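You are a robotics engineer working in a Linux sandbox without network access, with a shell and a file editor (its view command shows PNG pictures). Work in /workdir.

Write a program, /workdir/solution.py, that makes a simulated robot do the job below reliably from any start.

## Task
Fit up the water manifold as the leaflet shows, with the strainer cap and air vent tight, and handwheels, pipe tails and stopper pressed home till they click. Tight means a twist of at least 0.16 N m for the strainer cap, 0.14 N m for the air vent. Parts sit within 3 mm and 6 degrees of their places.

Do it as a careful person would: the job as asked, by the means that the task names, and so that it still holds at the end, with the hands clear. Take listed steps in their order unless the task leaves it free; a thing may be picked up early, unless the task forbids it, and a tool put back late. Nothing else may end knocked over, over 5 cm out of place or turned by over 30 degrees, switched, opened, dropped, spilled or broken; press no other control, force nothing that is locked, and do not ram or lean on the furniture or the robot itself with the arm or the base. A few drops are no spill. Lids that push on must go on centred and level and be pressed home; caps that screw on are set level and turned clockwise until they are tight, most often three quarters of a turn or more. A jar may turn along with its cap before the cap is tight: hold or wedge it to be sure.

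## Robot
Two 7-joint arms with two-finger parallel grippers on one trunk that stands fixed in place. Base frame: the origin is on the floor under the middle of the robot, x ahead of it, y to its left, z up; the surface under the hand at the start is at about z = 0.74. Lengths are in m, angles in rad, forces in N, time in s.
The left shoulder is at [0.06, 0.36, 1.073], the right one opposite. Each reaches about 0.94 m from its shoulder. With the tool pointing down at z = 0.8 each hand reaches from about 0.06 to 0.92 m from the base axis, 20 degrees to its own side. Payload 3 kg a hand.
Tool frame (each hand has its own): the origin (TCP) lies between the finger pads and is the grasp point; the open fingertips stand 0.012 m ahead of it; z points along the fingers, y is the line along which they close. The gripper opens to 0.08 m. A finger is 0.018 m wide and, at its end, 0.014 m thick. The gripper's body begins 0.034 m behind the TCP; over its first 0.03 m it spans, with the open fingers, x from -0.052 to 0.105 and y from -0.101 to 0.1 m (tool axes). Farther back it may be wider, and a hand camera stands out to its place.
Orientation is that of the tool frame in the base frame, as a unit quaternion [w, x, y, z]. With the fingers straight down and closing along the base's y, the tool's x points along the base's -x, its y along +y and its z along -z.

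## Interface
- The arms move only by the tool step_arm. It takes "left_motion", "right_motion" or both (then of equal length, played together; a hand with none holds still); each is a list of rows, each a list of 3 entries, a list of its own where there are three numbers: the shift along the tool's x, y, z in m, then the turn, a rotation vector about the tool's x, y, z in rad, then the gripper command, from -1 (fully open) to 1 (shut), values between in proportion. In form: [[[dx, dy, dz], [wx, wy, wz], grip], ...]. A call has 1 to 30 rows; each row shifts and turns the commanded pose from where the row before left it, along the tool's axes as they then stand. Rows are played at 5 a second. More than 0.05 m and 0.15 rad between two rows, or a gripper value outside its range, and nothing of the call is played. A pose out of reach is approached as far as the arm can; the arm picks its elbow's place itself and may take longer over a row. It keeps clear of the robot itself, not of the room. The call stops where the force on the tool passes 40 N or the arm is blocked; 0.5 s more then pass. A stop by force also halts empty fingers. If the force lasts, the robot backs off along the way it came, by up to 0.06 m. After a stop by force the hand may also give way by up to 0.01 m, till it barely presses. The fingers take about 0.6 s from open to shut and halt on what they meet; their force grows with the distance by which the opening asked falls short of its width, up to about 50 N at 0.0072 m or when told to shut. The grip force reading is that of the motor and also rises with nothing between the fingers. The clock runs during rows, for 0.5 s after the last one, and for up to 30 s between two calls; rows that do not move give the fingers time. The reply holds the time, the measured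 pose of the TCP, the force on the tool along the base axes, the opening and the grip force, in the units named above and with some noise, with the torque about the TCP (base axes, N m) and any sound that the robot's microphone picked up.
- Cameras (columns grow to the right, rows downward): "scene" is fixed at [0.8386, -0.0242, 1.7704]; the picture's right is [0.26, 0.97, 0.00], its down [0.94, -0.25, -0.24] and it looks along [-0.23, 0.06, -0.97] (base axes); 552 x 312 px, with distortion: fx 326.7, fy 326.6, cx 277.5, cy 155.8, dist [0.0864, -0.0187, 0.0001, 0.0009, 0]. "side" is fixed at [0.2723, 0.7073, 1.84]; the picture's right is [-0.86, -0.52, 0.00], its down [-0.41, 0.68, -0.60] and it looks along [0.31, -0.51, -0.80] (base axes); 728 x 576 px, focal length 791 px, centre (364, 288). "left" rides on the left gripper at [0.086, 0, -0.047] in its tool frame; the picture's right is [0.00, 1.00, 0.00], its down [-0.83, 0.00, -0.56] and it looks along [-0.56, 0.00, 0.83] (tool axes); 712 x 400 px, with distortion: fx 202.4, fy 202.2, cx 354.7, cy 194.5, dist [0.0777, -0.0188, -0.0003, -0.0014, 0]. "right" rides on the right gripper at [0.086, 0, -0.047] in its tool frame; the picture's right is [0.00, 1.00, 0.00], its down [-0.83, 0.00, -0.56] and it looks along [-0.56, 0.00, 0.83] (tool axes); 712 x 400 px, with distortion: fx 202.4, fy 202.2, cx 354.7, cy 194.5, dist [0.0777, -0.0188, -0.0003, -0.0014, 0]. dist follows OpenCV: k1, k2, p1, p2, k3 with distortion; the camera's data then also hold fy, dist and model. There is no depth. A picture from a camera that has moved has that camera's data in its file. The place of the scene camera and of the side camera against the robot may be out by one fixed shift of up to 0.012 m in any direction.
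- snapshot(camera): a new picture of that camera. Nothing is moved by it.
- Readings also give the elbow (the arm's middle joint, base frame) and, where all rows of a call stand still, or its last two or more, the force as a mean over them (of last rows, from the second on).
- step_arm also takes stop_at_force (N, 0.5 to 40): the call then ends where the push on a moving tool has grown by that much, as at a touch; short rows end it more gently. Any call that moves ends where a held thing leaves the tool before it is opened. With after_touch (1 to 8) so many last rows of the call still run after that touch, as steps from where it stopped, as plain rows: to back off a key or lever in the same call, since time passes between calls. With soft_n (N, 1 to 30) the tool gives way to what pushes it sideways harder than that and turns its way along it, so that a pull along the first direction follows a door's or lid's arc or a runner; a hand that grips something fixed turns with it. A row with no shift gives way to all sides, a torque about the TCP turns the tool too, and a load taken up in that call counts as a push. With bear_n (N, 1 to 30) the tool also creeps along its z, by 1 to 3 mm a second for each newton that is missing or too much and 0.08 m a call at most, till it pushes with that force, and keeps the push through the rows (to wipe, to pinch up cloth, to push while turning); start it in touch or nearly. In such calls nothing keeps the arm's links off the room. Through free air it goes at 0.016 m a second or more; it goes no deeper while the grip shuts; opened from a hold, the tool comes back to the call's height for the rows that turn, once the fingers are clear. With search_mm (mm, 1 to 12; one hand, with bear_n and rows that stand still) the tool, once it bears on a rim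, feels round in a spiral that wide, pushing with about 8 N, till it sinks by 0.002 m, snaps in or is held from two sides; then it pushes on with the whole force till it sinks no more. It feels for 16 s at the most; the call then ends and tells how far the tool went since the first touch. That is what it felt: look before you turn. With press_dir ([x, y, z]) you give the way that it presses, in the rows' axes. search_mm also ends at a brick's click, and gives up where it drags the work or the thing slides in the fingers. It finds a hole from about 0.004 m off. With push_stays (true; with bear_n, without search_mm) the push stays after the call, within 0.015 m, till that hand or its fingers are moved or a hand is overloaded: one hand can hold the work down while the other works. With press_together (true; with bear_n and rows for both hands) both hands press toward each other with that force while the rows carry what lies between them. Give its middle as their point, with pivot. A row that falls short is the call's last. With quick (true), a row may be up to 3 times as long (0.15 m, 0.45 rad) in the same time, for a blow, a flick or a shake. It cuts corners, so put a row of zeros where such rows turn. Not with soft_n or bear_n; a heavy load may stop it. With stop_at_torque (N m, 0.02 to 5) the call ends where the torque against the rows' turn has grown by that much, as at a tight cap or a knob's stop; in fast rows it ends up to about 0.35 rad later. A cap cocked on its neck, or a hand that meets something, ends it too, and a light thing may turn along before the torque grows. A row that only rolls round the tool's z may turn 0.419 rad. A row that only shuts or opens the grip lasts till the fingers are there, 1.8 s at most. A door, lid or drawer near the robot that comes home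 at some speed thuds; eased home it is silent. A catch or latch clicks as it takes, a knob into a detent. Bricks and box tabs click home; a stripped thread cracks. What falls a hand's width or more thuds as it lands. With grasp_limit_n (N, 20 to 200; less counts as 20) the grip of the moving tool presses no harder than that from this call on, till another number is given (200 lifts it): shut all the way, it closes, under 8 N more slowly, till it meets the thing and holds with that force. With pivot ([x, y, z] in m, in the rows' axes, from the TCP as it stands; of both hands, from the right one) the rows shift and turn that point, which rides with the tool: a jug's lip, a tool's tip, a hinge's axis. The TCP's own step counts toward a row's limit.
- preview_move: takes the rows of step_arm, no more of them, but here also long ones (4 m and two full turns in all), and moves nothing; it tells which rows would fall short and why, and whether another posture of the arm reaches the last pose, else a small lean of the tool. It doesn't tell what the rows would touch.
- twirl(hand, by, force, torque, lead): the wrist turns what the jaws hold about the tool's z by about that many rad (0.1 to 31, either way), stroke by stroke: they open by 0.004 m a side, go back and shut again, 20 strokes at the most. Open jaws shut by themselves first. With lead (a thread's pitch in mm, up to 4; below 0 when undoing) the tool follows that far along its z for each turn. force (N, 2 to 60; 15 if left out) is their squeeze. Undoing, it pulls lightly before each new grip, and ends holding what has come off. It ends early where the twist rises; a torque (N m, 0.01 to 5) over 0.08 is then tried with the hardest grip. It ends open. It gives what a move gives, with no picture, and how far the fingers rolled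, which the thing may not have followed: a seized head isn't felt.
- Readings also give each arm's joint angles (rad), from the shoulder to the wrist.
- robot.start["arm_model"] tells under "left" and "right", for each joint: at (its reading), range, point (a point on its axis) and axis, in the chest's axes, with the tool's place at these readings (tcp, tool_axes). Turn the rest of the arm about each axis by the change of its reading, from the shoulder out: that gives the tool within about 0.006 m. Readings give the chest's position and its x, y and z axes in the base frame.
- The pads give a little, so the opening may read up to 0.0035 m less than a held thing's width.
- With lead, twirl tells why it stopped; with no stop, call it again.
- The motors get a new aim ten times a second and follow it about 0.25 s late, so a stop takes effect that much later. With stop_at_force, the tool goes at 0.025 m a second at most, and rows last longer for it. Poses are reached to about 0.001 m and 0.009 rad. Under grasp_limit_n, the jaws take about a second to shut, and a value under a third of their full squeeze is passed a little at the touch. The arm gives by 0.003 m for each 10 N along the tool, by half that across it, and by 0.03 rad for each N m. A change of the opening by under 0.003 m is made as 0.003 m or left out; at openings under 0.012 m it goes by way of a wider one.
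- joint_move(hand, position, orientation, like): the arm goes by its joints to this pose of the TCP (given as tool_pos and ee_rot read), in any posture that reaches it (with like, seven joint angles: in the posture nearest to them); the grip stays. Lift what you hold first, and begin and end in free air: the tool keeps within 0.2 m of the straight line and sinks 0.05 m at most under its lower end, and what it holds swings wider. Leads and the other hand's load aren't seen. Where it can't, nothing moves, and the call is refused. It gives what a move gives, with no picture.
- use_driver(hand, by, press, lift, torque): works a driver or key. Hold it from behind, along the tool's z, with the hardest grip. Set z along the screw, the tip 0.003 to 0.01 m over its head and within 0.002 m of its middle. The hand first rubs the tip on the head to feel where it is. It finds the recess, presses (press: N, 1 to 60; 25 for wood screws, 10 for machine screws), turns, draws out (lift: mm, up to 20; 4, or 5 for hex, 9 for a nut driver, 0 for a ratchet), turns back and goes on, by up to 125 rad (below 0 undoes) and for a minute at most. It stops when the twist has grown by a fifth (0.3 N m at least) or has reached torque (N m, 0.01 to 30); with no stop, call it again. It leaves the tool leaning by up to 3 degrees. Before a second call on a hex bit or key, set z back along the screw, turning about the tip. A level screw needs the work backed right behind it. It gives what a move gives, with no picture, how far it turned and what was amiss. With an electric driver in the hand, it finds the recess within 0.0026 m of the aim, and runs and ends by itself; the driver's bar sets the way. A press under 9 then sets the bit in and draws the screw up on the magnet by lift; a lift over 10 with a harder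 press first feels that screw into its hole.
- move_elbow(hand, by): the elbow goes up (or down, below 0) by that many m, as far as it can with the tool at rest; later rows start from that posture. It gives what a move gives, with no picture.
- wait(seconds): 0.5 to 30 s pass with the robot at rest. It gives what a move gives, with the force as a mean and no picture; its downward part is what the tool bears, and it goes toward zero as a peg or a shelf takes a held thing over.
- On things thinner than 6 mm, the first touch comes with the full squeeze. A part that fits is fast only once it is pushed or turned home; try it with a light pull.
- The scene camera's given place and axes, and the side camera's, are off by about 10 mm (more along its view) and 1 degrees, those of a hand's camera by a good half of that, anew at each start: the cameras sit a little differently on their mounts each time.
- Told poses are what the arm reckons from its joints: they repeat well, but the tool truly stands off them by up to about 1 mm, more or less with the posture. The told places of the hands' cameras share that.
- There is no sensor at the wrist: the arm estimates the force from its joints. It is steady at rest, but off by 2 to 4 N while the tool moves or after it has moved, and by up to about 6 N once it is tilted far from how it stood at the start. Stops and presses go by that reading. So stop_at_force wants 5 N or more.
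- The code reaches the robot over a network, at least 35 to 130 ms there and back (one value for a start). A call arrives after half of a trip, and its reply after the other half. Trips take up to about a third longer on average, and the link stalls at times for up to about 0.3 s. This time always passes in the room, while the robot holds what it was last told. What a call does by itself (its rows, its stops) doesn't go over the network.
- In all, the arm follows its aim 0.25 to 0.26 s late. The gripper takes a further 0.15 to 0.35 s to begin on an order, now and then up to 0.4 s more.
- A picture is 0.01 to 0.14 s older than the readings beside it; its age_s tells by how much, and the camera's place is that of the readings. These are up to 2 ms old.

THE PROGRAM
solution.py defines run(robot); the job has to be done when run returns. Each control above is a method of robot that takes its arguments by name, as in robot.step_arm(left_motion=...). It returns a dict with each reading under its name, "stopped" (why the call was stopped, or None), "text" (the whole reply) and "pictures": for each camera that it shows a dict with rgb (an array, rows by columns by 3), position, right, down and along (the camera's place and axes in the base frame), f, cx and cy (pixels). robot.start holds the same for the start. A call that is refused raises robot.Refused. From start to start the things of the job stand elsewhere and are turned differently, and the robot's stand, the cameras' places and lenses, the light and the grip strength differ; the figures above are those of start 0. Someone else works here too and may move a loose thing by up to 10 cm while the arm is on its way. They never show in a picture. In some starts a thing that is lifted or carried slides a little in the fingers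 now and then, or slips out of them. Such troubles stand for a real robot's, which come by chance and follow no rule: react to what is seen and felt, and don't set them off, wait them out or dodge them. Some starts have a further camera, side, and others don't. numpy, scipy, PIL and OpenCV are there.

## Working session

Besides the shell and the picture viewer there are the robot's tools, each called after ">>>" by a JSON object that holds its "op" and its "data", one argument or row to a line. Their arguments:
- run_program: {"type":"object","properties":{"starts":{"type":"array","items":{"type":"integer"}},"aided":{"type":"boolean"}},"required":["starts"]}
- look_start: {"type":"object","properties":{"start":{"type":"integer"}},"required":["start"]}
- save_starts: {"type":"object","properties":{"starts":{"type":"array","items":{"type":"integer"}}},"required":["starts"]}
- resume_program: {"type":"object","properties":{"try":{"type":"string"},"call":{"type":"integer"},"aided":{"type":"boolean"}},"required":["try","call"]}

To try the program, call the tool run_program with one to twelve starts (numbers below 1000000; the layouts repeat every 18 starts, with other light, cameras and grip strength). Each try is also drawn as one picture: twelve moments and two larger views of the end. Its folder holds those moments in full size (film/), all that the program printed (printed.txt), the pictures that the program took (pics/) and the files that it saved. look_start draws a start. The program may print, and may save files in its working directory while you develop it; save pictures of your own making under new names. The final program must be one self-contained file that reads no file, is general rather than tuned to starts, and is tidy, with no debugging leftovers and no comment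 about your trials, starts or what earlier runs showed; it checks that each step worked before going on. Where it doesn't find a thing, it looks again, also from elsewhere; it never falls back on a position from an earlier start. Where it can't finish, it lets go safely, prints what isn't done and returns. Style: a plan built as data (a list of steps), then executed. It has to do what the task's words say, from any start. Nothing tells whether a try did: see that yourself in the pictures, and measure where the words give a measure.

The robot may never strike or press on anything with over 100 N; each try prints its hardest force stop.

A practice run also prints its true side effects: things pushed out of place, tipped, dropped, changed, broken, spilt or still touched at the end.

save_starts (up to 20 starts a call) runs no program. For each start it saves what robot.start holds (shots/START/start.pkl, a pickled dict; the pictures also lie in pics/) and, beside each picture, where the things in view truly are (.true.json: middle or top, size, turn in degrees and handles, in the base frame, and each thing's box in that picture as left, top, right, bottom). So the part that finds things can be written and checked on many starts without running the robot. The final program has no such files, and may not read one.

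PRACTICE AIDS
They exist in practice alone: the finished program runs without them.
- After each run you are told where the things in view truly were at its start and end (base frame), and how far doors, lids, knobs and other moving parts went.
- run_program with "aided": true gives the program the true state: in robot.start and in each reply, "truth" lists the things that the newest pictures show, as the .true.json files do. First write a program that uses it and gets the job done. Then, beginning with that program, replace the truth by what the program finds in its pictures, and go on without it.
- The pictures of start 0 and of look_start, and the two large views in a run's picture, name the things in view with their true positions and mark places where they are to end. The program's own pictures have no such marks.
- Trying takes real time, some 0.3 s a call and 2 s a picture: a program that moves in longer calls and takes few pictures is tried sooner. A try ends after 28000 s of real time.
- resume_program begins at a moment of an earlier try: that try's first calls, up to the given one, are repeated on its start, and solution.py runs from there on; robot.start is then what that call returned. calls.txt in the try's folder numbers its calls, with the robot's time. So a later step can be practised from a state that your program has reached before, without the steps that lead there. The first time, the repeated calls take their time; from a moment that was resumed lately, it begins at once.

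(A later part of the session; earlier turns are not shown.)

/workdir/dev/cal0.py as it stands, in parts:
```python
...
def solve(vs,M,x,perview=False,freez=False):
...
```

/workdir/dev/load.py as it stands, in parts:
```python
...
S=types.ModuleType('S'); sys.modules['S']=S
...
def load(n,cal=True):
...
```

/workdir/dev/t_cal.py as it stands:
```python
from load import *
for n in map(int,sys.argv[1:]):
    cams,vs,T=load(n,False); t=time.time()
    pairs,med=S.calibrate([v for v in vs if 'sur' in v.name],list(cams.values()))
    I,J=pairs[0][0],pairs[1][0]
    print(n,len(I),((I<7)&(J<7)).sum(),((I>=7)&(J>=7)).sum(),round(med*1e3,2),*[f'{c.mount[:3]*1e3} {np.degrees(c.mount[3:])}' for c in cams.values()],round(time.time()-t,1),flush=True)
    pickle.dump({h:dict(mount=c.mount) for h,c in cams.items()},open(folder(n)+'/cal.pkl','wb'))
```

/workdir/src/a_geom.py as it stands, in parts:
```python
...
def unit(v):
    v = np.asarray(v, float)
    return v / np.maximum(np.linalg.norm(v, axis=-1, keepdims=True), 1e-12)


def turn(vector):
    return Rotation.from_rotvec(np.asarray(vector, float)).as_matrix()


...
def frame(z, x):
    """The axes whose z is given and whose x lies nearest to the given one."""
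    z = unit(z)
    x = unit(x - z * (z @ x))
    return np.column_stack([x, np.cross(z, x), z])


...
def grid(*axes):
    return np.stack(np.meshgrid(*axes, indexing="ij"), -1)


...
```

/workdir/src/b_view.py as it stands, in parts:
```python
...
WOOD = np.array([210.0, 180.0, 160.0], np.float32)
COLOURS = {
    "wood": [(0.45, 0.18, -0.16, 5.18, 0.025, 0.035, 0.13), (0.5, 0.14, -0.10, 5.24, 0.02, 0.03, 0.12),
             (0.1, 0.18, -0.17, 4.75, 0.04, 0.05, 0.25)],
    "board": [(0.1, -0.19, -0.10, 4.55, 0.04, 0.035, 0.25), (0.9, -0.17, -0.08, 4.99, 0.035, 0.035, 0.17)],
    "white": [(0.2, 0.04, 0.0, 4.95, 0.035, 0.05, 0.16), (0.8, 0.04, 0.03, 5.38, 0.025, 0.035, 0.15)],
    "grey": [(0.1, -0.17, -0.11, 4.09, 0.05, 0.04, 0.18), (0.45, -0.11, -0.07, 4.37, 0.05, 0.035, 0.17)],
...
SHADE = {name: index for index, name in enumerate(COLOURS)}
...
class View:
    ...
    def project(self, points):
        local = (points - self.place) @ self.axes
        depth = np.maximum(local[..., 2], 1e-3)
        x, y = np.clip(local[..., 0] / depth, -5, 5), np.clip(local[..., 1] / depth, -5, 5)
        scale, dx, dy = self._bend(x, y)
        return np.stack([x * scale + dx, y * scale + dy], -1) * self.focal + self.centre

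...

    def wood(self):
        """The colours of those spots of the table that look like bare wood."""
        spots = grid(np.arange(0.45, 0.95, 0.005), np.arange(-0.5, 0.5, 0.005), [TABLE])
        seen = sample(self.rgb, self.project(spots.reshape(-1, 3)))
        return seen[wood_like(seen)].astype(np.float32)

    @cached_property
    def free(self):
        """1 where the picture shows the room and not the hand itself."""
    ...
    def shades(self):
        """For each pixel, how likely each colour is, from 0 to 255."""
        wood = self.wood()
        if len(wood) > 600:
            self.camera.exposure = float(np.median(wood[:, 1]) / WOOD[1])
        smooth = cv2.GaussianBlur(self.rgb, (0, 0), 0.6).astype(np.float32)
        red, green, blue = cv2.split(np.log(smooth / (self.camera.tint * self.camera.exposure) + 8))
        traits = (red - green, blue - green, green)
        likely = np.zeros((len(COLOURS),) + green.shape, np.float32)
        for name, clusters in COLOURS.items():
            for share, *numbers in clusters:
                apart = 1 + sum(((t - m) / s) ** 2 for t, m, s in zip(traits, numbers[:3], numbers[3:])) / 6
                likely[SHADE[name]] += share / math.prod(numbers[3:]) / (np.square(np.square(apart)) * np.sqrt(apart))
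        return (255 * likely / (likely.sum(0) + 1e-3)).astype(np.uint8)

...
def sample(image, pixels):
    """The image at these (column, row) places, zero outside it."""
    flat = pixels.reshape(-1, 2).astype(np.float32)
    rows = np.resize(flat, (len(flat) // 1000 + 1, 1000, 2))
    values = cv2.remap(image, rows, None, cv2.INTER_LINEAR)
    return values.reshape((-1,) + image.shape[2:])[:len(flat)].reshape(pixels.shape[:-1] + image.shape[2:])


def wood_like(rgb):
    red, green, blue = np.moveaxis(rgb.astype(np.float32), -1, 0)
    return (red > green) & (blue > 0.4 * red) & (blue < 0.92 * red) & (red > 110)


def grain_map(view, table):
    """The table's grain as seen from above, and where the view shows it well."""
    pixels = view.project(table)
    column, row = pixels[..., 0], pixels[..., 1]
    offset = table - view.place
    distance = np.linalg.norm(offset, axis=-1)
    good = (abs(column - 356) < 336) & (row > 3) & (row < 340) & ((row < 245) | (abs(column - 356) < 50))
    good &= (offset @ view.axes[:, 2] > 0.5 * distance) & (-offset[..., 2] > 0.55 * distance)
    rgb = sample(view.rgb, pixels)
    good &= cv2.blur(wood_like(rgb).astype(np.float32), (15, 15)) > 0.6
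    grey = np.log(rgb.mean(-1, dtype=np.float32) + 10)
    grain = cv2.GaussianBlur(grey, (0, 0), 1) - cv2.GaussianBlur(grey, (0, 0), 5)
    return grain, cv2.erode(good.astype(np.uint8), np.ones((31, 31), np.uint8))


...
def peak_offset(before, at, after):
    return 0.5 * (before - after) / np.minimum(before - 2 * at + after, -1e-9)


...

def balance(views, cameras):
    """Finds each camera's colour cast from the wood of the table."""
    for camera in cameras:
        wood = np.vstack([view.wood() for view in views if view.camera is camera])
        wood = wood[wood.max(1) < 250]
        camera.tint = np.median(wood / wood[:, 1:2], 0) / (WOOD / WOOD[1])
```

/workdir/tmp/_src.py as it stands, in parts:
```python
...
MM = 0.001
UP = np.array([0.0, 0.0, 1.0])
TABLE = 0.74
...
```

View /workdir/tmp/a.png

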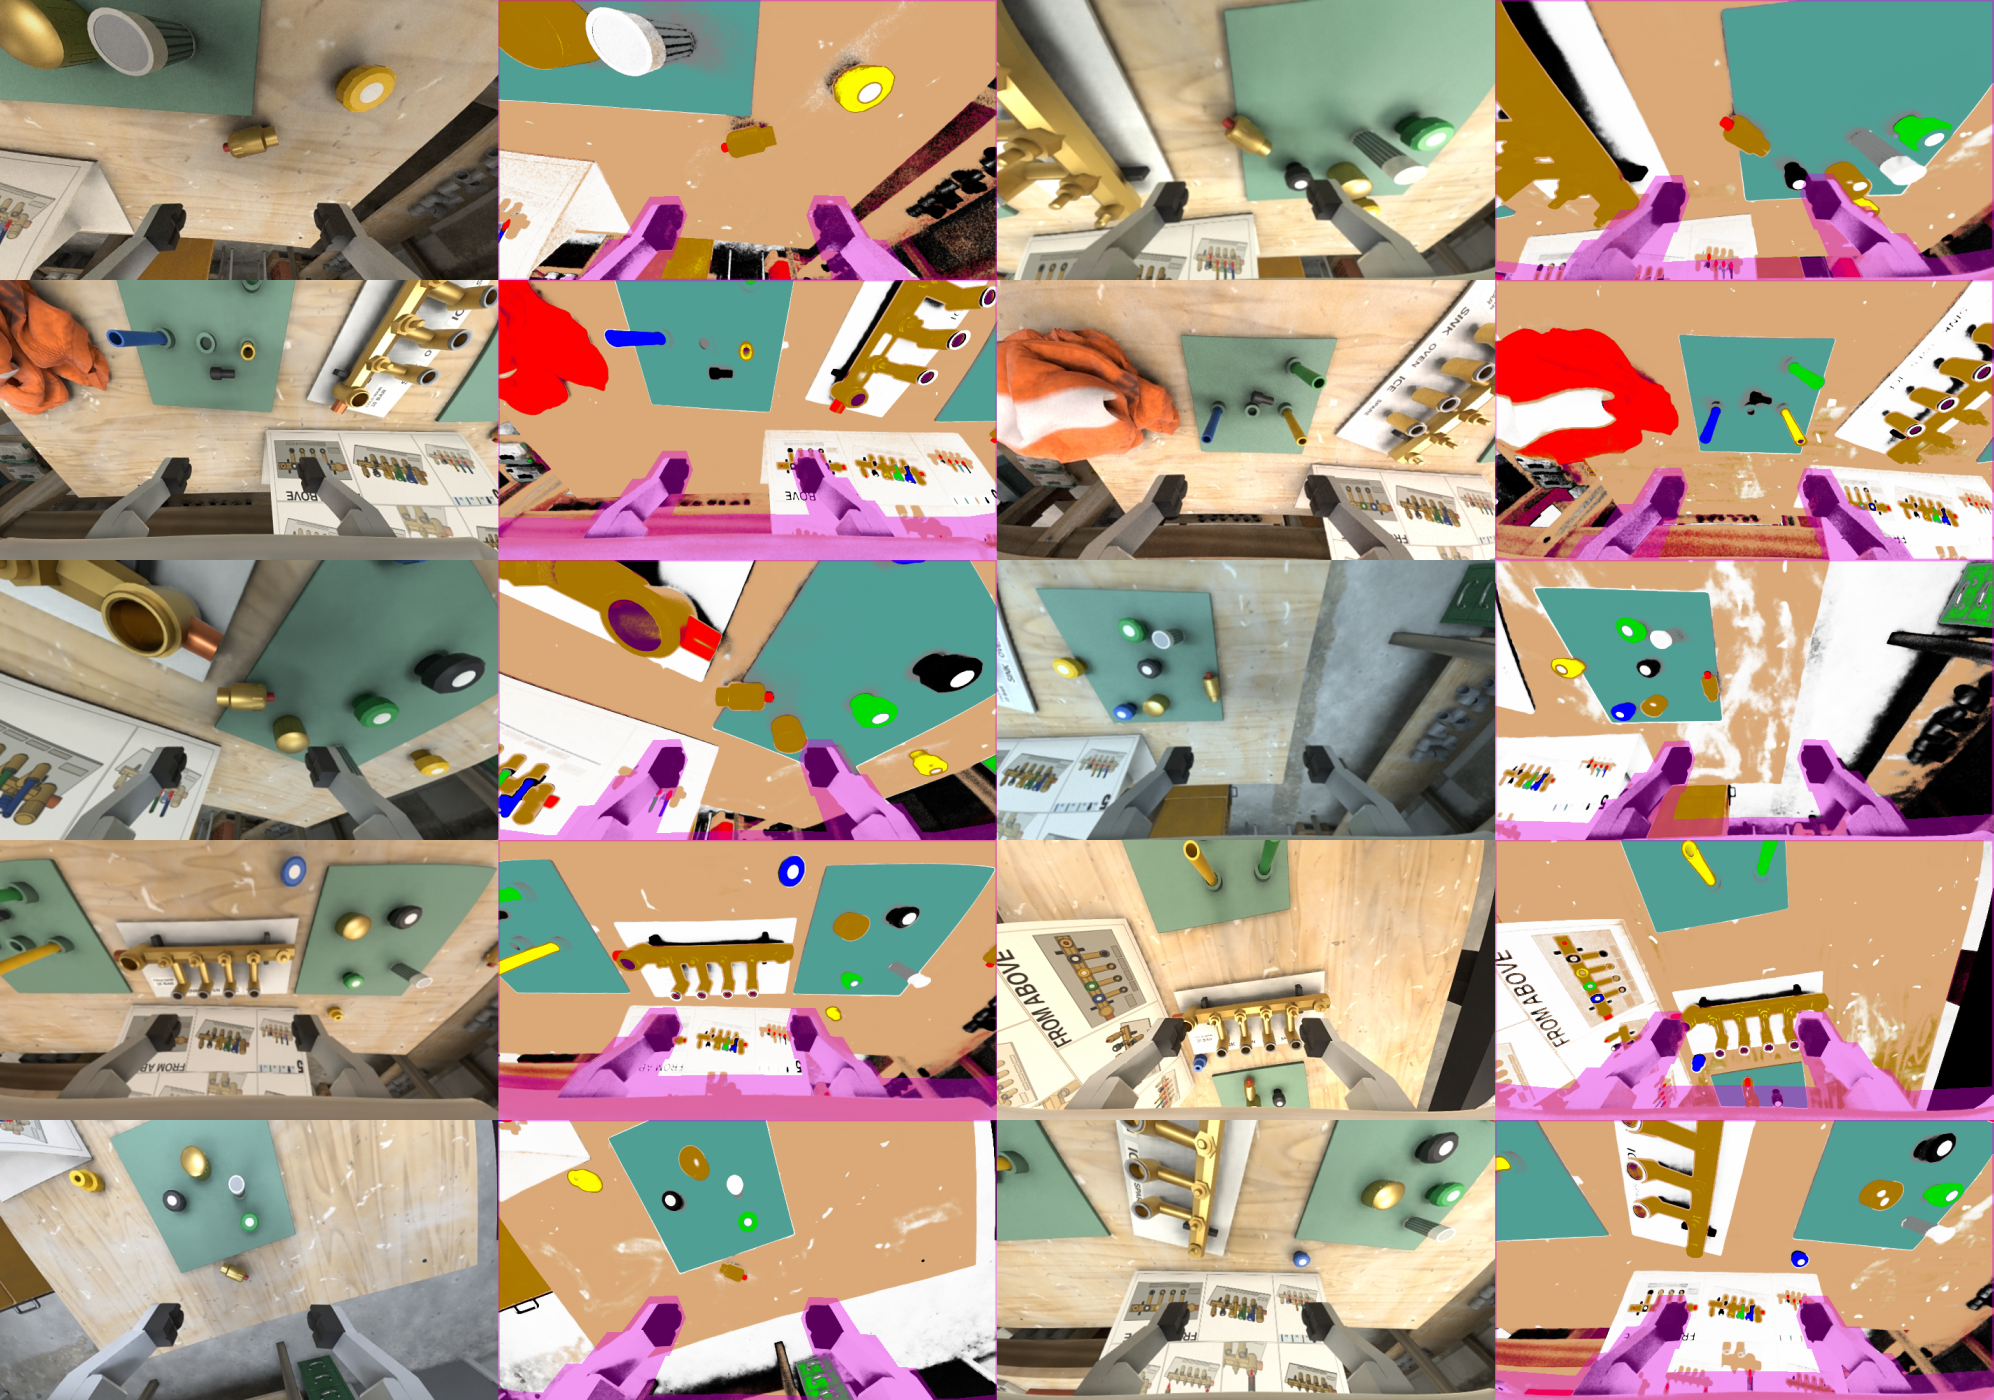

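```bash
cd /workdir && python - <<'E'
s=open('src/b_view.py').read()
s=s.replace('''    def wood(self):
        """The colours of those spots of the table that look like bare wood."""
        spots = grid(np.arange(0.45, 0.95, 0.005), np.arange(-0.5, 0.5, 0.005), [TABLE])
        seen = sample(self.rgb, self.project(spots.reshape(-1, 3)))
        return seen[wood_like(seen)].astype(np.float32)
''','''    def table_colours(self):
        """The colours seen in the direction of the table."""
        spots = grid(np.arange(0.45, 0.85, 0.005), np.arange(-0.5, 0.5, 0.005), [TABLE])
        pixels = self.project(spots.reshape(-1, 3))
        return self.rgb[self.cells(pixels[self.free[self.cells(pixels)] > 0])].astype(np.float32)
''')
s=s.replace('''        wood = self.wood()
        if len(wood) > 600:''','''        seen = self.table_colours()
        wood = seen[wood_like(seen / self.camera.tint)]
        if len(wood) > 600:''')
s=s.replace('''        traits = (red - green, blue - green, green)
''','''        warmth, coolness = red - green, blue - green
        burnt = smooth[..., 0] > 250
''')
s=s.replace('''                apart = 1 + sum(((t - m) / s) ** 2 for t, m, s in zip(traits, numbers[:3], numbers[3:])) / 6
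''','''                traits = np.where(burnt, np.maximum(warmth, numbers[0]), warmth), coolness, green
                apart = 1 + sum(((t - m) / s) ** 2 for t, m, s in zip(traits, numbers[:3], numbers[3:])) / 6
''')
s=s.replace('''    return (red > green) & (blue > 0.4 * red) & (blue < 0.92 * red) & (red > 110)''','''    return (red > 1.07 * green) & (red < 1.3 * green) & (blue > 0.75 * green) & (blue < 0.98 * green) & (green > 95)''')
s=s.replace("cv2.blur(wood_like(rgb).astype(np.float32), (15, 15)) > 0.6","cv2.blur((wood_like(rgb / view.camera.tint) | (rgb[..., 0] > 250)).astype(np.float32), (15, 15)) > 0.6")
a=s.index('def balance(')
s=s[:a]+'''def balance(views, cameras):
    """Finds each camera's colour cast from the wood of the table, the commonest warm colour in view."""
    for camera in cameras:
        seen = np.vstack([view.table_colours() for view in views if view.camera is camera])
        seen = seen[(seen.max(1) < 250) & (seen[:, 1] > 90)]
        warmth = seen[:, 0] / (seen[:, 2] + 1)
        wood = (warmth > np.quantile(warmth, 0.5)) & (warmth < np.quantile(warmth, 0.85))
        for _ in range(3):
            camera.tint = np.median(seen[wood] / seen[wood, 1:2], 0) / (WOOD / WOOD[1])
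            wood = wood_like(seen / camera.tint)
'''
open('src/b_view.py','w').write(s)
E
cat > src/c_shapes.py <<'E'


# ---------------------------------------------------------------- shapes, and fitting them to pictures

@dataclass
class Probes:
    """Points on edges, the way out across each edge, and the colour that lies inside."""
    points: np.ndarray
    normals: np.ndarray
    shades: np.ndarray

    def __add__(self, other):
        return Probes(np.vstack([self.points, other.points]), np.vstack([self.normals, other.normals]),
                      np.r_[self.shades, other.shades].astype(int))

    def __getitem__(self, keep):
        return Probes(self.points[keep], self.normals[keep], self.shades[keep])

    def moved(self, place, axes):
        return Probes(place + self.points @ axes.T, self.normals @ axes.T, self.shades)


NO_PROBES = Probes(np.zeros((0, 3)), np.zeros((0, 3)), np.zeros(0, int))


def edge_probes(points, tangents, outward, colour, eye):
    normals = unit(np.cross(tangents, points - eye))
    normals *= np.sign(np.sum(normals * outward, -1, keepdims=True))
    return Probes(points, normals, np.full(len(points), SHADE[colour]))


def circle(radius, spacing):
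    """Directions from the middle to evenly spaced points of a level circle."""
    angles = np.linspace(0, 2 * math.pi, max(10, int(2 * math.pi * radius / spacing)), endpoint=False) + 0.1
    return np.column_stack([np.cos(angles), np.sin(angles), np.zeros(len(angles))])


def ring_probes(middle, radius, colour, eye, outward=1):
    radial = circle(radius, 2.5 * MM)
    return edge_probes(middle + radius * radial, np.cross(UP, radial), outward * radial, colour, eye)


def outline_probes(corners, colour, eye, spacing=6 * MM):
    """Probes along the sides of a flat convex polygon."""
    probes = NO_PROBES
    for start, end in zip(corners, np.roll(corners, -1, 0)):
        length = np.linalg.norm(end - start)
        points = start + np.arange(spacing, length - spacing / 2, spacing)[:, None] * unit(end - start)
        probes += edge_probes(points, unit(end - start), (start + end) / 2 - corners.mean(0), colour, eye)
    return probes


class Turned:
    """A solid of revolution about z with its foot at the origin, given in mm.

    bands: (low, its radius, high, its radius, colour); "own" stands for the part's own colour.
    marks: rings on the end faces, as (height, radius, colour inside).
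    """

    def __init__(self, bands, marks=(), lying=(0,)):
        self.bands = np.array([band[:4] for band in bands]) * MM
        self.colours = [band[4] for band in bands]
        self.marks = [(height * MM, radius * MM, colour) for height, radius, colour in marks]
        self.length = self.bands[-1, 2]
        self.radius = self.bands[:, [1, 3]].max()
        self.lying = [math.radians(rise) for rise in lying]
        self.skin = np.vstack([height * UP + radius * circle(radius, 4 * MM)
                               for low, r0, high, r1 in self.bands
                               for height, radius in np.linspace((low, r0), (high, r1), 2 + int((high - low) / (5 * MM)))])

    def radius_over(self, low, high):
        """The largest radius between two heights."""
        within = self.skin[(self.skin[:, 2] >= low - 1e-6) & (self.skin[:, 2] <= high + 1e-6)]
        return np.linalg.norm(within[:, :2], axis=1).max(initial=0.0)

    def lowest(self, rise):
        """How far the solid reaches under its foot's middle when its axis rises by this sine."""
        heights, radii = self.bands[:, [0, 2]], self.bands[:, [1, 3]]
        return np.max(radii * math.sqrt(max(0.0, 1 - rise * rise)) - heights * rise)

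    def blocks(self, eye, points):
        """Whether the line from the eye through each point meets the solid."""
        low, r0, high, r1 = self.bands.T
        way = points - eye
        down = np.where(abs(way[:, 2:]) < 1e-9, 1e-9, way[:, 2:])
        enter, leave = np.sort([(low - eye[2]) / down, (high - eye[2]) / down], axis=0)
        slope = (r1 - r0) / (high - low)
        start, growth = r0 + slope * (eye[2] - low), slope * down
        a = np.sum(way[:, :2] ** 2, 1, keepdims=True) - growth ** 2
        b = (way[:, :2] @ eye[:2])[:, None] - start * growth
        c = eye[:2] @ eye[:2] - start ** 2
        nearest = np.clip(-b / np.maximum(a, 1e-12), enter, leave)
        return np.any([(a * t + 2 * b) * t + c < 0 for t in (enter, leave, nearest)], axis=(0, 2))

    def silhouette(self, eye, own):
        facing, far = unit(eye * [1, 1, 0] + [1e-9, 0, 0]), math.hypot(*eye[:2]) + 1e-9
        rows = []
        for (low, r0, high, r1), colour in zip(self.bands, self.colours):
            shade = SHADE[own if colour == "own" else colour]
            for height, radius in ((low, r0), (high, r1)):
                radial = circle(radius, 3 * MM)
                rows.append((height * UP + radius * radial, np.cross(UP, radial), shade))
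            slope = (r1 - r0) / (high - low)
            cosine = (r0 + slope * (eye[2] - low)) / far
            heights = np.arange(low + 1.5 * MM, high - MM, 3 * MM)[:, None]
            for side in (1, -1) if abs(cosine) < 1 else ():
                radial = cosine * facing + side * math.sqrt(1 - cosine ** 2) * np.cross(UP, facing)
                points = heights * UP + (r0 + slope * (heights - low)) * radial
                rows.append((points, np.tile(UP + slope * radial, (len(points), 1)), shade))
        points, tangents = (np.vstack([row[k] for row in rows]) for k in (0, 1))
        shades = np.concatenate([np.full(len(row[0]), row[2]) for row in rows])
        normals = unit(np.cross(tangents, points - eye))
        both = Probes(points, normals, shades) + Probes(points, -normals, shades)
        return both[~self.blocks(eye, both.points + 0.1 * MM * both.normals)]

    def markings(self, eye):
        probes = NO_PROBES
        for height, radius, colour in self.marks:
            if unit(eye - height * UP)[2] * (1 if height > 0 else -1) > 0.3:
                probes += ring_probes(height * UP, radius, colour, eye)
        return probes


def pixel_size(view, probes):
    """Where the probes lie in the picture, and how far a metre along their normals goes there."""
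    pixels = view.project(probes.points)
    return pixels, (view.project(probes.points + 1e-4 * probes.normals) - pixels) / 1e-4


def agreement(view, probes, shifts):
    """For each shift of the probes: the sum of (their colour inside minus outside), and how many were in view."""
    if len(probes.points) == 0:
        return np.zeros((2, len(shifts)))
    pixels, across = pixel_size(view, probes)
    step = unit(across) * np.maximum(1.7, 1.6 * MM * np.linalg.norm(across, axis=1, keepdims=True))
    middle = probes.points.mean(0)
    pixels = pixels + (view.project(middle + shifts) - view.project(middle))[:, None]
    inner, outer = view.cells(pixels - step), view.cells(pixels + step)
    seen = view.free[inner] & view.free[outer]
    contrast = view.shades[(probes.shades,) + inner].astype(np.float32) - view.shades[(probes.shades,) + outer]
    return np.array([(contrast * seen).sum(1) / 255, seen.sum(1)])


def find_edges(view, probes, reach):
    """For each probe: how far along its normal the edge lies (m), the pixels to a metre, and a weight."""
    pixels, across = pixel_size(view, probes)
    scale = np.linalg.norm(across, axis=1)
    steps = np.arange(-reach - 2.5, reach + 2.6, 0.5)
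    line = pixels[:, None] + steps[:, None] * unit(across)[:, None]
    along = unit(across)[:, None, ::-1] * [1, -1]
    colours = sum(sample(view.rgb, line + k * along).astype(np.float32) for k in (-1, 0, 1)) / 3
    cells = view.cells(line)
    shade = view.shades[(probes.shades[:, None],) + cells] / 255
    change = np.linalg.norm(colours[:, 6:-4] + colours[:, 7:-3] - colours[:, 4:-6] - colours[:, 3:-7], axis=-1) / 2
    drop = np.clip(shade[:, :-10] + shade[:, 2:-8] - shade[:, 10:] - shade[:, 8:-2], 0, 2) / 2
    drop *= view.free[cells][:, :-10] & view.free[cells][:, 10:]
    peaks = (change[:, 1:-1] >= change[:, :-2]) & (change[:, 1:-1] > change[:, 2:])
    merit = (np.sqrt(change) * drop * np.exp(-0.5 * (steps[5:-5] / reach) ** 2))[:, 1:-1] * peaks
    best, each = merit.argmax(1) + 1, np.arange(len(merit))
    offset = steps[5 + best] + 0.5 * np.clip(peak_offset(*(change[each, best + k] for k in (-1, 0, 1))), -1, 1)
    weight = (merit[each, best - 1] > 0) * drop[each, best] * np.minimum(1, change[each, best] / 25)
    return offset / np.maximum(scale, 1), scale, weight * (drop[each, best] > 0.3)


def refine(views, probes_from, place, axes, spread, reaches=(6, 3, 2), pivot=np.zeros(3)):
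    """Moves a thing till its edges lie on the edges in the pictures.

    probes_from(eye) gives the probes in the thing's own axes. The columns of spread are the shifts
    and turns (about the pivot) that are open to it, each as large as it is expected to be.
    """
    middle, amounts, moved = place + axes @ pivot, np.zeros(spread.shape[1]), (place, axes)
    for reach in reaches:
        rows, gaps, weights = [], [], []
        for view in views:
            probes = probes_from((view.place - moved[0]) @ moved[1]).moved(*moved)
            probes = probes[view.free[view.cells(view.project(probes.points))] > 0]
            if len(probes.points):
                offset, scale, weight = find_edges(view, probes, reach)
                lever = probes.points - moved[0] - moved[1] @ pivot
                rows.append(np.c_[probes.normals, np.cross(lever, probes.normals)] @ spread * scale[:, None])
                gaps.append(offset * scale + rows[-1] @ amounts)
                weights.append(weight * min(1.0, 25 / max(weight.sum(), 1)) / 0.4 ** 2)
        if rows:
            rows, gaps, weights = np.vstack(rows), np.concatenate(gaps), np.concatenate(weights)
            for width in reach * np.array([1, 0.7, 0.5, 0.35, 0.3, 0.3]):
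                trust = weights / (1 + ((gaps - rows @ amounts) / width) ** 2)
                amounts = np.linalg.solve((rows.T * trust) @ rows + np.eye(len(amounts)), (rows.T * trust) @ gaps)
            new_axes = turn(spread[3:] @ amounts) @ axes
            moved = middle + spread[:3] @ amounts - new_axes @ pivot, new_axes
    return moved


def freedom(shifts, turns, axes=np.eye(3)):
    """A spread for refine: expected shifts (mm) along these axes and turns (degrees) about them."""
    spread = np.zeros((6, 6))
    spread[:3, :3], spread[3:, 3:] = axes * np.array(shifts) * MM, axes * np.radians(turns)
    return spread
E
cat > src/d_things.py <<'E'


# ---------------------------------------------------------------- the things of the job

WHEEL = Turned([(0, 10.6, 12.5, 10.6, "own"), (12.5, 14.5, 13.5, 16, "own"), (13.5, 16, 23.5, 16, "own"), (23.5, 16, 27, 13, "own")],
               marks=[(27, 7, "white")], lying=(22,))
TAIL = Turned([(0, 7.5, 100, 7.5, "own")])
STOPPER = Turned([(0, 7.5, 23, 7.5, "own"), (23, 11, 41, 11, "own")], lying=(8.6,))
STRAINER = Turned([(0, 10, 43, 10, "grey"), (43, 10.5, 56, 10.5, "white")])
CAP = Turned([(0, 19, 27.5, 19, "own"), (27.5, 19, 31, 9, "own")], marks=[(0, 14.3, "bore")])
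VENT = Turned([(0, 9.5, 12, 9.5, "own"), (12, 12, 14.5, 14, "own"), (14.5, 14, 45, 14, "own"), (45, 14, 48, 11, "own"),
               (48, 4.8, 56, 4.8, "red")])
CUP = Turned([(0, 14, 16, 14, "board")])
BOARD_TOP = TABLE + 8 * MM
BOARD_SIDE = 0.24

# The manifold, in its own axes: x from the pot to the vent, y from the outlets to the bar, z from the table.
PLATE = np.array([(155, 85, 8), (-155, 85, 8), (-155, -85, 8), (155, -85, 8)]) * MM
POT = np.array([-120, 35, 64]) * MM
STUD = np.array([124, 35, 63]) * MM
SPINDLES = [np.array([x, 35, 72.5]) * MM for x in (-68, -20, 28, 76)]
OUTLETS = [np.array([x, -35, 64.5]) * MM for x in (-68, -20, 28, 76)]


def rod(start, end, radius):
    """Points on the skin of a round bar; all in mm."""
    start, way = np.array(start) * MM, np.subtract(end, start) * MM
    solid = Turned([(0, radius, np.linalg.norm(way) / MM, radius, "brass")])
    return start + solid.skin @ frame(way, np.array([0.6, 0.7, 0.1])).T


def manifold_skin():
    rods = [((-157, 35, 32), (-130, 35, 32), 11), ((-130, 35, 32), (140, 35, 32), 15), ((-120, 35, 15), (-120, 35, 55), 17),
            ((-120, 35, 55), (-120, 35, 64), 14), ((124, 35, 45), (124, 35, 53), 11), ((124, 35, 53), (124, 35, 63), 4.7),
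            ((-100, 5, 10), (-100, 65, 10), 7), ((100, 5, 10), (100, 65, 10), 7)]
    for x in (-68, -20, 28, 76):
        rods += [((x, 35, 45), (x, 35, 53.5), 11.5), ((x, 35, 53.5), (x, 35, 60.5), 7.7), ((x, 35, 60.5), (x, 35, 72.5), 3.9),
                 ((x, -35, 32), (x, 25, 32), 10), ((x, -35, 21), (x, -35, 64.5), 12.5)]
    return np.vstack([rod(*each) for each in rods])


MANIFOLD_SKIN = manifold_skin()
LEAFLET = np.array([(-96.5, 210, 1), (-96.5, -210, 1), (96.5, -210, 265), (96.5, 210, 265)]) * MM


def manifold_probes(eye):
    probes = outline_probes(PLATE, "white", eye)
    for outlet in OUTLETS:
        if unit(eye - outlet)[2] > 0.4:
            probes += ring_probes(outlet, 11.5 * MM, "white", eye) + ring_probes(outlet, 7.8 * MM, "white", eye, outward=-1)
    return probes


@dataclass
class Pose:
    place: np.ndarray
    axes: np.ndarray

    def __matmul__(self, other):
        if isinstance(other, Pose):
            return Pose(self.place + self.axes @ other.place, self.axes @ other.axes)
        return self.place + other @ self.axes.T

    def inverse(self):
        return Pose(-self.place @ self.axes, self.axes.T)

    def shifted(self, by):
        return Pose(self.place + by, self.axes)

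    @property
    def axis(self):
        return self.axes[:, 2]


def standing(place):
    return Pose(np.array(place, float), np.eye(3))


def along(place, axis):
    return Pose(np.array(place, float), frame(axis, np.array([0.53, 0.67, 0.52]) if abs(axis[2]) > 0.9 else UP))


@dataclass(eq=False)
class Part:
    """A loose part. Its pose has the origin in the middle of its foot and z along its axis."""
    name: str
    shape: Turned
    colour: str
    pose: Pose = None
    fitted: bool = False

    def probes(self, eye):
        return self.shape.silhouette(eye, self.colour) + self.shape.markings(eye)

    def middle(self, pose=None):
        return (pose or self.pose) @ (UP * self.shape.length / 2)


def likeness(part, pose, views, shifts=np.zeros((1, 3))):
    """How well the part, at this pose and each shift of it, explains the pictures: about 1 if it is there."""
    outline, marks = np.zeros((2, 2, len(shifts)))
    for view in views:
        eye = pose.inverse() @ view.place
        weight = (0.2 / max(np.linalg.norm(eye), 0.15)) ** 2
        outline += weight * agreement(view, part.shape.silhouette(eye, part.colour).moved(pose.place, pose.axes), shifts)
        marks += weight * agreement(view, part.shape.markings(eye).moved(pose.place, pose.axes), shifts)
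    return outline[0] / (outline[1] + 4) + 0.2 * (2 * marks[0] - marks[1]) / (marks[1] + 4)


def best_views(views, point, count):
    """The nearest views that show this point."""
    showing = [view for view in views if view.free[view.cells(view.project(point))]]
    return sorted(showing, key=lambda view: np.linalg.norm(view.place - point))[:count]


def evidence(views, points):
    """How likely each colour is at these points, as a mean over the views that show them."""
    total, count = np.zeros((len(COLOURS),) + points.shape[:-1], np.float32), np.full(points.shape[:-1], 0.02, np.float32)
    for view in views:
        cells = view.cells(view.project(points))
        weight = view.free[cells] * (0.25 / np.maximum(np.linalg.norm(points - view.place, axis=-1), 0.25)) ** 3
        total += view.shades[(slice(None),) + cells] * (weight / 255)
        count += weight
    return dict(zip(COLOURS, total / count))


CELL = 4 * MM
FLOOR_PLAN = grid(np.arange(0.3, 1.1, CELL), np.arange(-0.9, 0.8, CELL), [0.0])[:, :, 0]


def plan_cells(points):
    return np.round((np.asarray(points)[..., 1::-1] - FLOOR_PLAN[0, 0, 1::-1]) / CELL).astype(np.int32)


def peaks(score, count, apart):
    """The best places of a score over the floor plan, no two nearer than so many cells."""
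    score, found = score.copy(), []
    for _ in range(count):
        _, best, _, (column, row) = cv2.minMaxLoc(score)
        found.append((best, FLOOR_PLAN[row, column]))
        cv2.circle(score, (column, row), apart, -9, -1)
    return found


def stencil(points, weights, angle):
    """A filter over the floor plan with these weights at these points, turned by the angle."""
    reach = int(np.linalg.norm(points[:, :2], axis=1).max() / CELL) + 1
    cells = np.round(points @ turn(UP * angle).T / CELL).astype(int) + reach
    kernel = np.zeros((2 * reach + 1,) * 2, np.float32)
    np.add.at(kernel, (cells[:, 0], cells[:, 1]), weights)
    return kernel


def search_plan(layers, angles):
    """The level pose at which most evidence lies under the weights; layers are (evidence, points, weights)."""
    best = (-9, None)
    for angle in angles:
        score = sum(cv2.filter2D(seen, -1, stencil(points, weights, angle), borderType=cv2.BORDER_CONSTANT) for seen, points, weights in layers)
        (top, place), = peaks(score, 1, 1)
        best = max(best, (top, Pose(place + TABLE * UP, turn(UP * angle))), key=lambda each: each[0])
    return best


def slab(half_x, half_y, rim):
    """Points over a rectangle and a rim round it, weighted so that the rim counts against."""
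    points = grid(np.arange(-half_x - rim, half_x + rim, 3 * MM), np.arange(-half_y - rim, half_y + rim, 3 * MM), [0.0]).reshape(-1, 3)
    inside = (abs(points[:, 0]) < half_x) & (abs(points[:, 1]) < half_y)
    return points, np.where(inside, 1 / inside.sum(), -0.7 / (~inside).sum())


def fit_score(views, probes_from, pose):
    total = sum(agreement(view, probes_from(pose.inverse() @ view.place).moved(pose.place, pose.axes), np.zeros((1, 3)))[:, 0] for view in views)
    return total[0] / (total[1] + 10)


def find_manifold(views):
    metal = MANIFOLD_SKIN[abs(MANIFOLD_SKIN[:, 2] - 44 * MM) < 4 * MM]
    gaps = grid(np.array([-92, -44, 4, 52, 100]) * MM, np.arange(-40, 10, 5) * MM, [0.0]).reshape(-1, 3)
    gaps = np.vstack([gaps, grid(np.arange(-100, 140, 5) * MM, [68 * MM], [0.0]).reshape(-1, 3)])
    weights = np.r_[np.full(len(metal), 1 / len(metal)), np.full(len(gaps), -0.7 / len(gaps))]
    high, low = evidence(views, FLOOR_PLAN + (TABLE + 0.04) * UP), evidence(views, FLOOR_PLAN + BOARD_TOP * UP)
    layers = [(high["brass"] + high["bore"], np.vstack([metal, gaps]), weights),
              (low["white"] + low["brass"] + low["black"], *slab(0.155, 0.085, 0.012))]
    _, pose = search_plan(layers, np.radians(np.arange(0, 360, 3)))
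    return Pose(*refine(best_views(views, pose.place, 8), manifold_probes, pose.place, pose.axes,
                        freedom((10, 10, 0.5), (0, 0, 5)), reaches=(8, 5, 3, 2)))


def find_boards(views):
    green = evidence(views, FLOOR_PLAN + BOARD_TOP * UP)["board"]
    corners = np.array([(1, 1, 0), (-1, 1, 0), (-1, -1, 0), (1, -1, 0)]) * BOARD_SIDE / 2 + (BOARD_TOP - TABLE - 2 * MM) * UP
    boards = []
    for _ in range(2):
        score, pose = search_plan([(green, *slab(BOARD_SIDE / 2, BOARD_SIDE / 2, 0.012))], np.radians(np.arange(-45, 45, 3)))
        if score > 0.35:
            boards.append(Pose(*refine(best_views(views, pose.place, 6), lambda eye: outline_probes(corners, "board", eye),
                                       pose.place, pose.axes, freedom((10, 10, 0), (0, 0, 5)))))
            cv2.fillConvexPoly(green, plan_cells(pose @ corners), 0)
    return boards


def find_leaflet(views):
    """The leaflet leans back from a foot that faces the robot, with bare table before it and beside it."""
    seen = evidence(views, FLOOR_PLAN + TABLE * UP)
    points = grid(np.arange(-0.1125, -0.07, 3 * MM), np.arange(-0.24, 0.24, 3 * MM), [0.0]).reshape(-1, 3)
    inside = (points[:, 0] > LEAFLET[0, 0]) & (abs(points[:, 1]) < LEAFLET[0, 1])
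    layers = [(seen["white"] * (FLOOR_PLAN[..., 0] > 0.6), points, inside / inside.sum()), (seen["wood"], points, ~inside / np.sum(~inside))]
    _, pose = search_plan(layers, np.radians(np.arange(-20, 21, 2)))
    return Pose(*refine(views, lambda eye: outline_probes(LEAFLET, "white", eye), pose.place, pose.axes, freedom((10, 10, 0), (0, 0, 3))))
E
cd dev; cat > t_big.py <<'E'
from load import *
def tru(T,name): return [t for t in T if name in t['name']]
for n in map(int,sys.argv[1:]):
    cams,vs,T=load(n); sur=[v for v in vs if 'sur' in v.name]; t=time.time()
    m=S.find_manifold(sur); tm=tru(T,'manif')[0]; yaw=lambda p:np.degrees(np.arctan2(p.axes[1,0],p.axes[0,0]))
    B=S.find_boards(sur); L=S.find_leaflet(sur); tl=tru(T,'leaflet')[0]
    print(n,'man',(m.place-np.r_[tm['centre'][:2],0.74])*1e3,round((yaw(m)-tm['yaw']+180)%360-180,1),round(S.fit_score(sur,S.manifold_probes,m),2),'boards',[(np.round((b.place-t_['centre'])[:2]*1e3,1).tolist(),round(float((yaw(b)-t_['yaw']+45)%90-45),1)) for b in B for t_ in tru(T,'board') if np.linalg.norm(b.place-t_['centre'])<0.15],'leaf',(L.place-tl['centre'])[:2]*1e3,round(yaw(L)-90-tl['yaw'],1),round(time.time()-t,1),flush=True)
E
cat > par.sh <<'E'
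export OMP_NUM_THREADS=1 OPENBLAS_NUM_THREADS=1; cd /workdir/dev
python $1 $(seq 18 26) > ../tmp/o1 2>&1 & sleep 1; python $1 $(seq 27 35) > ../tmp/o2 2>&1; wait; cat ../tmp/o1 ../tmp/o2
E
sed -i 's/pairs,med=S.calibrate/S.balance([v for v in vs if "sur" in v.name],cams.values()); pairs,med=S.calibrate/' t_cal.py; bash par.sh t_cal.py | cut -c1-30; bash par.sh t_big.py
```

```text
18 2462 1060 992 0.28 [ 0.553 
19 1989 857 836 0.29 [ 1.549 -
20 2197 681 993 0.39 [-2.08   
21 2425 996 868 0.27 [  0.602 
22 2094 637 1079 0.35 [3.028 3
23 1878 747 761 0.43 [ -4.59  
24 1827 653 806 0.27 [-3.503 -
25 2322 1060 973 0.37 [ 3.841 
26 1878 547 1034 0.28 [-1.268 
27 1941 763 726 0.24 [-1.16   
28 1346 583 574 0.21 [1.996 0.
29 1814 695 828 0.27 [ -1.126 
30 2054 873 895 0.25 [-3.014 -
31 1567 554 767 0.23 [-2.418 -
32 1953 717 902 0.2 [3.122 4.1
33 2161 747 968 0.36 [-1.91  -
34 1739 747 756 0.24 [ 8.164  
35 2293 932 937 0.28 [ 1.122 -
18 man [ 0.354 -1.056  0.239] -0.5 0.72 boards [([1.3, -0.2], -0.1), ([1.9, -0.3], 0.3)] leaf [ 4.997 -4.226] -0.2 3.4
19 man [ 1.39   0.58  -0.299] 0.3 0.73 boards [([1.3, 2.5], -0.3), ([1.7, 0.1], -0.4)] leaf [5.564 0.953] 0.5 3.4
20 man [-0.521 -0.436 -0.294] 0.0 0.65 boards [([-0.7, -0.5], 0.3), ([0.8, 0.5], 0.1)] leaf [ 3.753 -1.264] -0.4 3.4
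21 man [-0.871  1.003  0.256] -0.0 0.71 boards [([0.4, 1.6], -0.0), ([-0.3, 0.8], 0.2)] leaf [3.368 2.992] 0.6 3.5
22 man [ 0.521 -0.347  0.062] -0.4 0.71 boards [([1.2, -0.5], -0.4), ([0.2, -1.7], -0.1)] leaf [ 3.522 -3.727] 0.2 3.4
23 man [-0.498  0.337 -0.081] -0.3 0.77 boards [([0.5, -0.8], -0.6), ([0.3, 0.1], -0.3)] leaf [ 2.719 -3.376] -0.2 3.5
24 man [-0.587  0.297  0.223] -0.1 0.75 boards [([1.0, -0.2], 0.2), ([-0.0, 0.5], 0.5)] leaf [ 4.088 -0.715] -0.6 3.5
25 man [-0.094 -0.791 -0.628] 0.2 0.72 boards [([-0.3, -0.2], 0.1), ([1.4, -0.1], 0.1)] leaf [4.58  0.702] -0.7 3.4
26 man [ 0.007 -0.591 -0.219] -0.2 0.76 boards [([0.3, -1.3], -0.1), ([1.4, -0.4], -0.1)] leaf [4.517 0.275] 0.1 3.3
27 man [-0.667  0.671  0.117] -0.3 0.67 boards [([-1.3, 0.5], -0.2), ([-0.3, 0.2], -0.4)] leaf [ 2.663 -2.838] -0.0 3.5
28 man [ 0.431 -1.121  0.184] -0.1 0.75 boards [([0.3, -1.5], 0.1), ([2.8, -0.4], 0.1)] leaf [ 5.453 -0.488] 0.2 3.4
29 man [-0.66   1.119  0.406] 0.7 0.72 boards [([-0.7, 0.9], -0.1), ([1.5, 1.5], -0.0)] leaf [3.785 0.044] 0.4 3.4
30 man [-0.311  1.28   0.755] -0.4 0.74 boards [([0.2, 0.1], -0.1), ([1.2, -0.5], -0.3)] leaf [ 4.98  -1.521] 0.1 3.6
31 man [0.037 0.271 0.34 ] -0.0 0.75 boards [([0.5, 0.5], 0.2), ([0.7, -0.2], -0.2)] leaf [ 3.81 -1.45] -0.5 3.5
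32 man [0.918 0.819 0.36 ] -0.2 0.72 boards [([1.5, 0.2], -0.0), ([2.8, -0.7], -0.3)] leaf [ 6.18 -0.65] 0.0 3.5
33 man [ 1.423 -0.369  0.417] -0.2 0.61 boards [([-0.1, -0.6], 0.0), ([3.0, -0.6], -0.1)] leaf [ 5.709 -0.172] -0.1 3.5
34 man [-0.797 -0.319 -0.53 ] 0.5 0.74 boards [([-1.3, -0.8], -0.1), ([-0.3, -0.6], 0.2)] leaf [ 2.73 -1.53] -0.5 3.4
35 man [-0.501 -1.353  0.389] 0.5 0.7 boards [([0.1, -0.6], 0.1), ([0.6, -1.3], -0.1)] leaf [ 3.875 -0.078] -0.2 3.4
```

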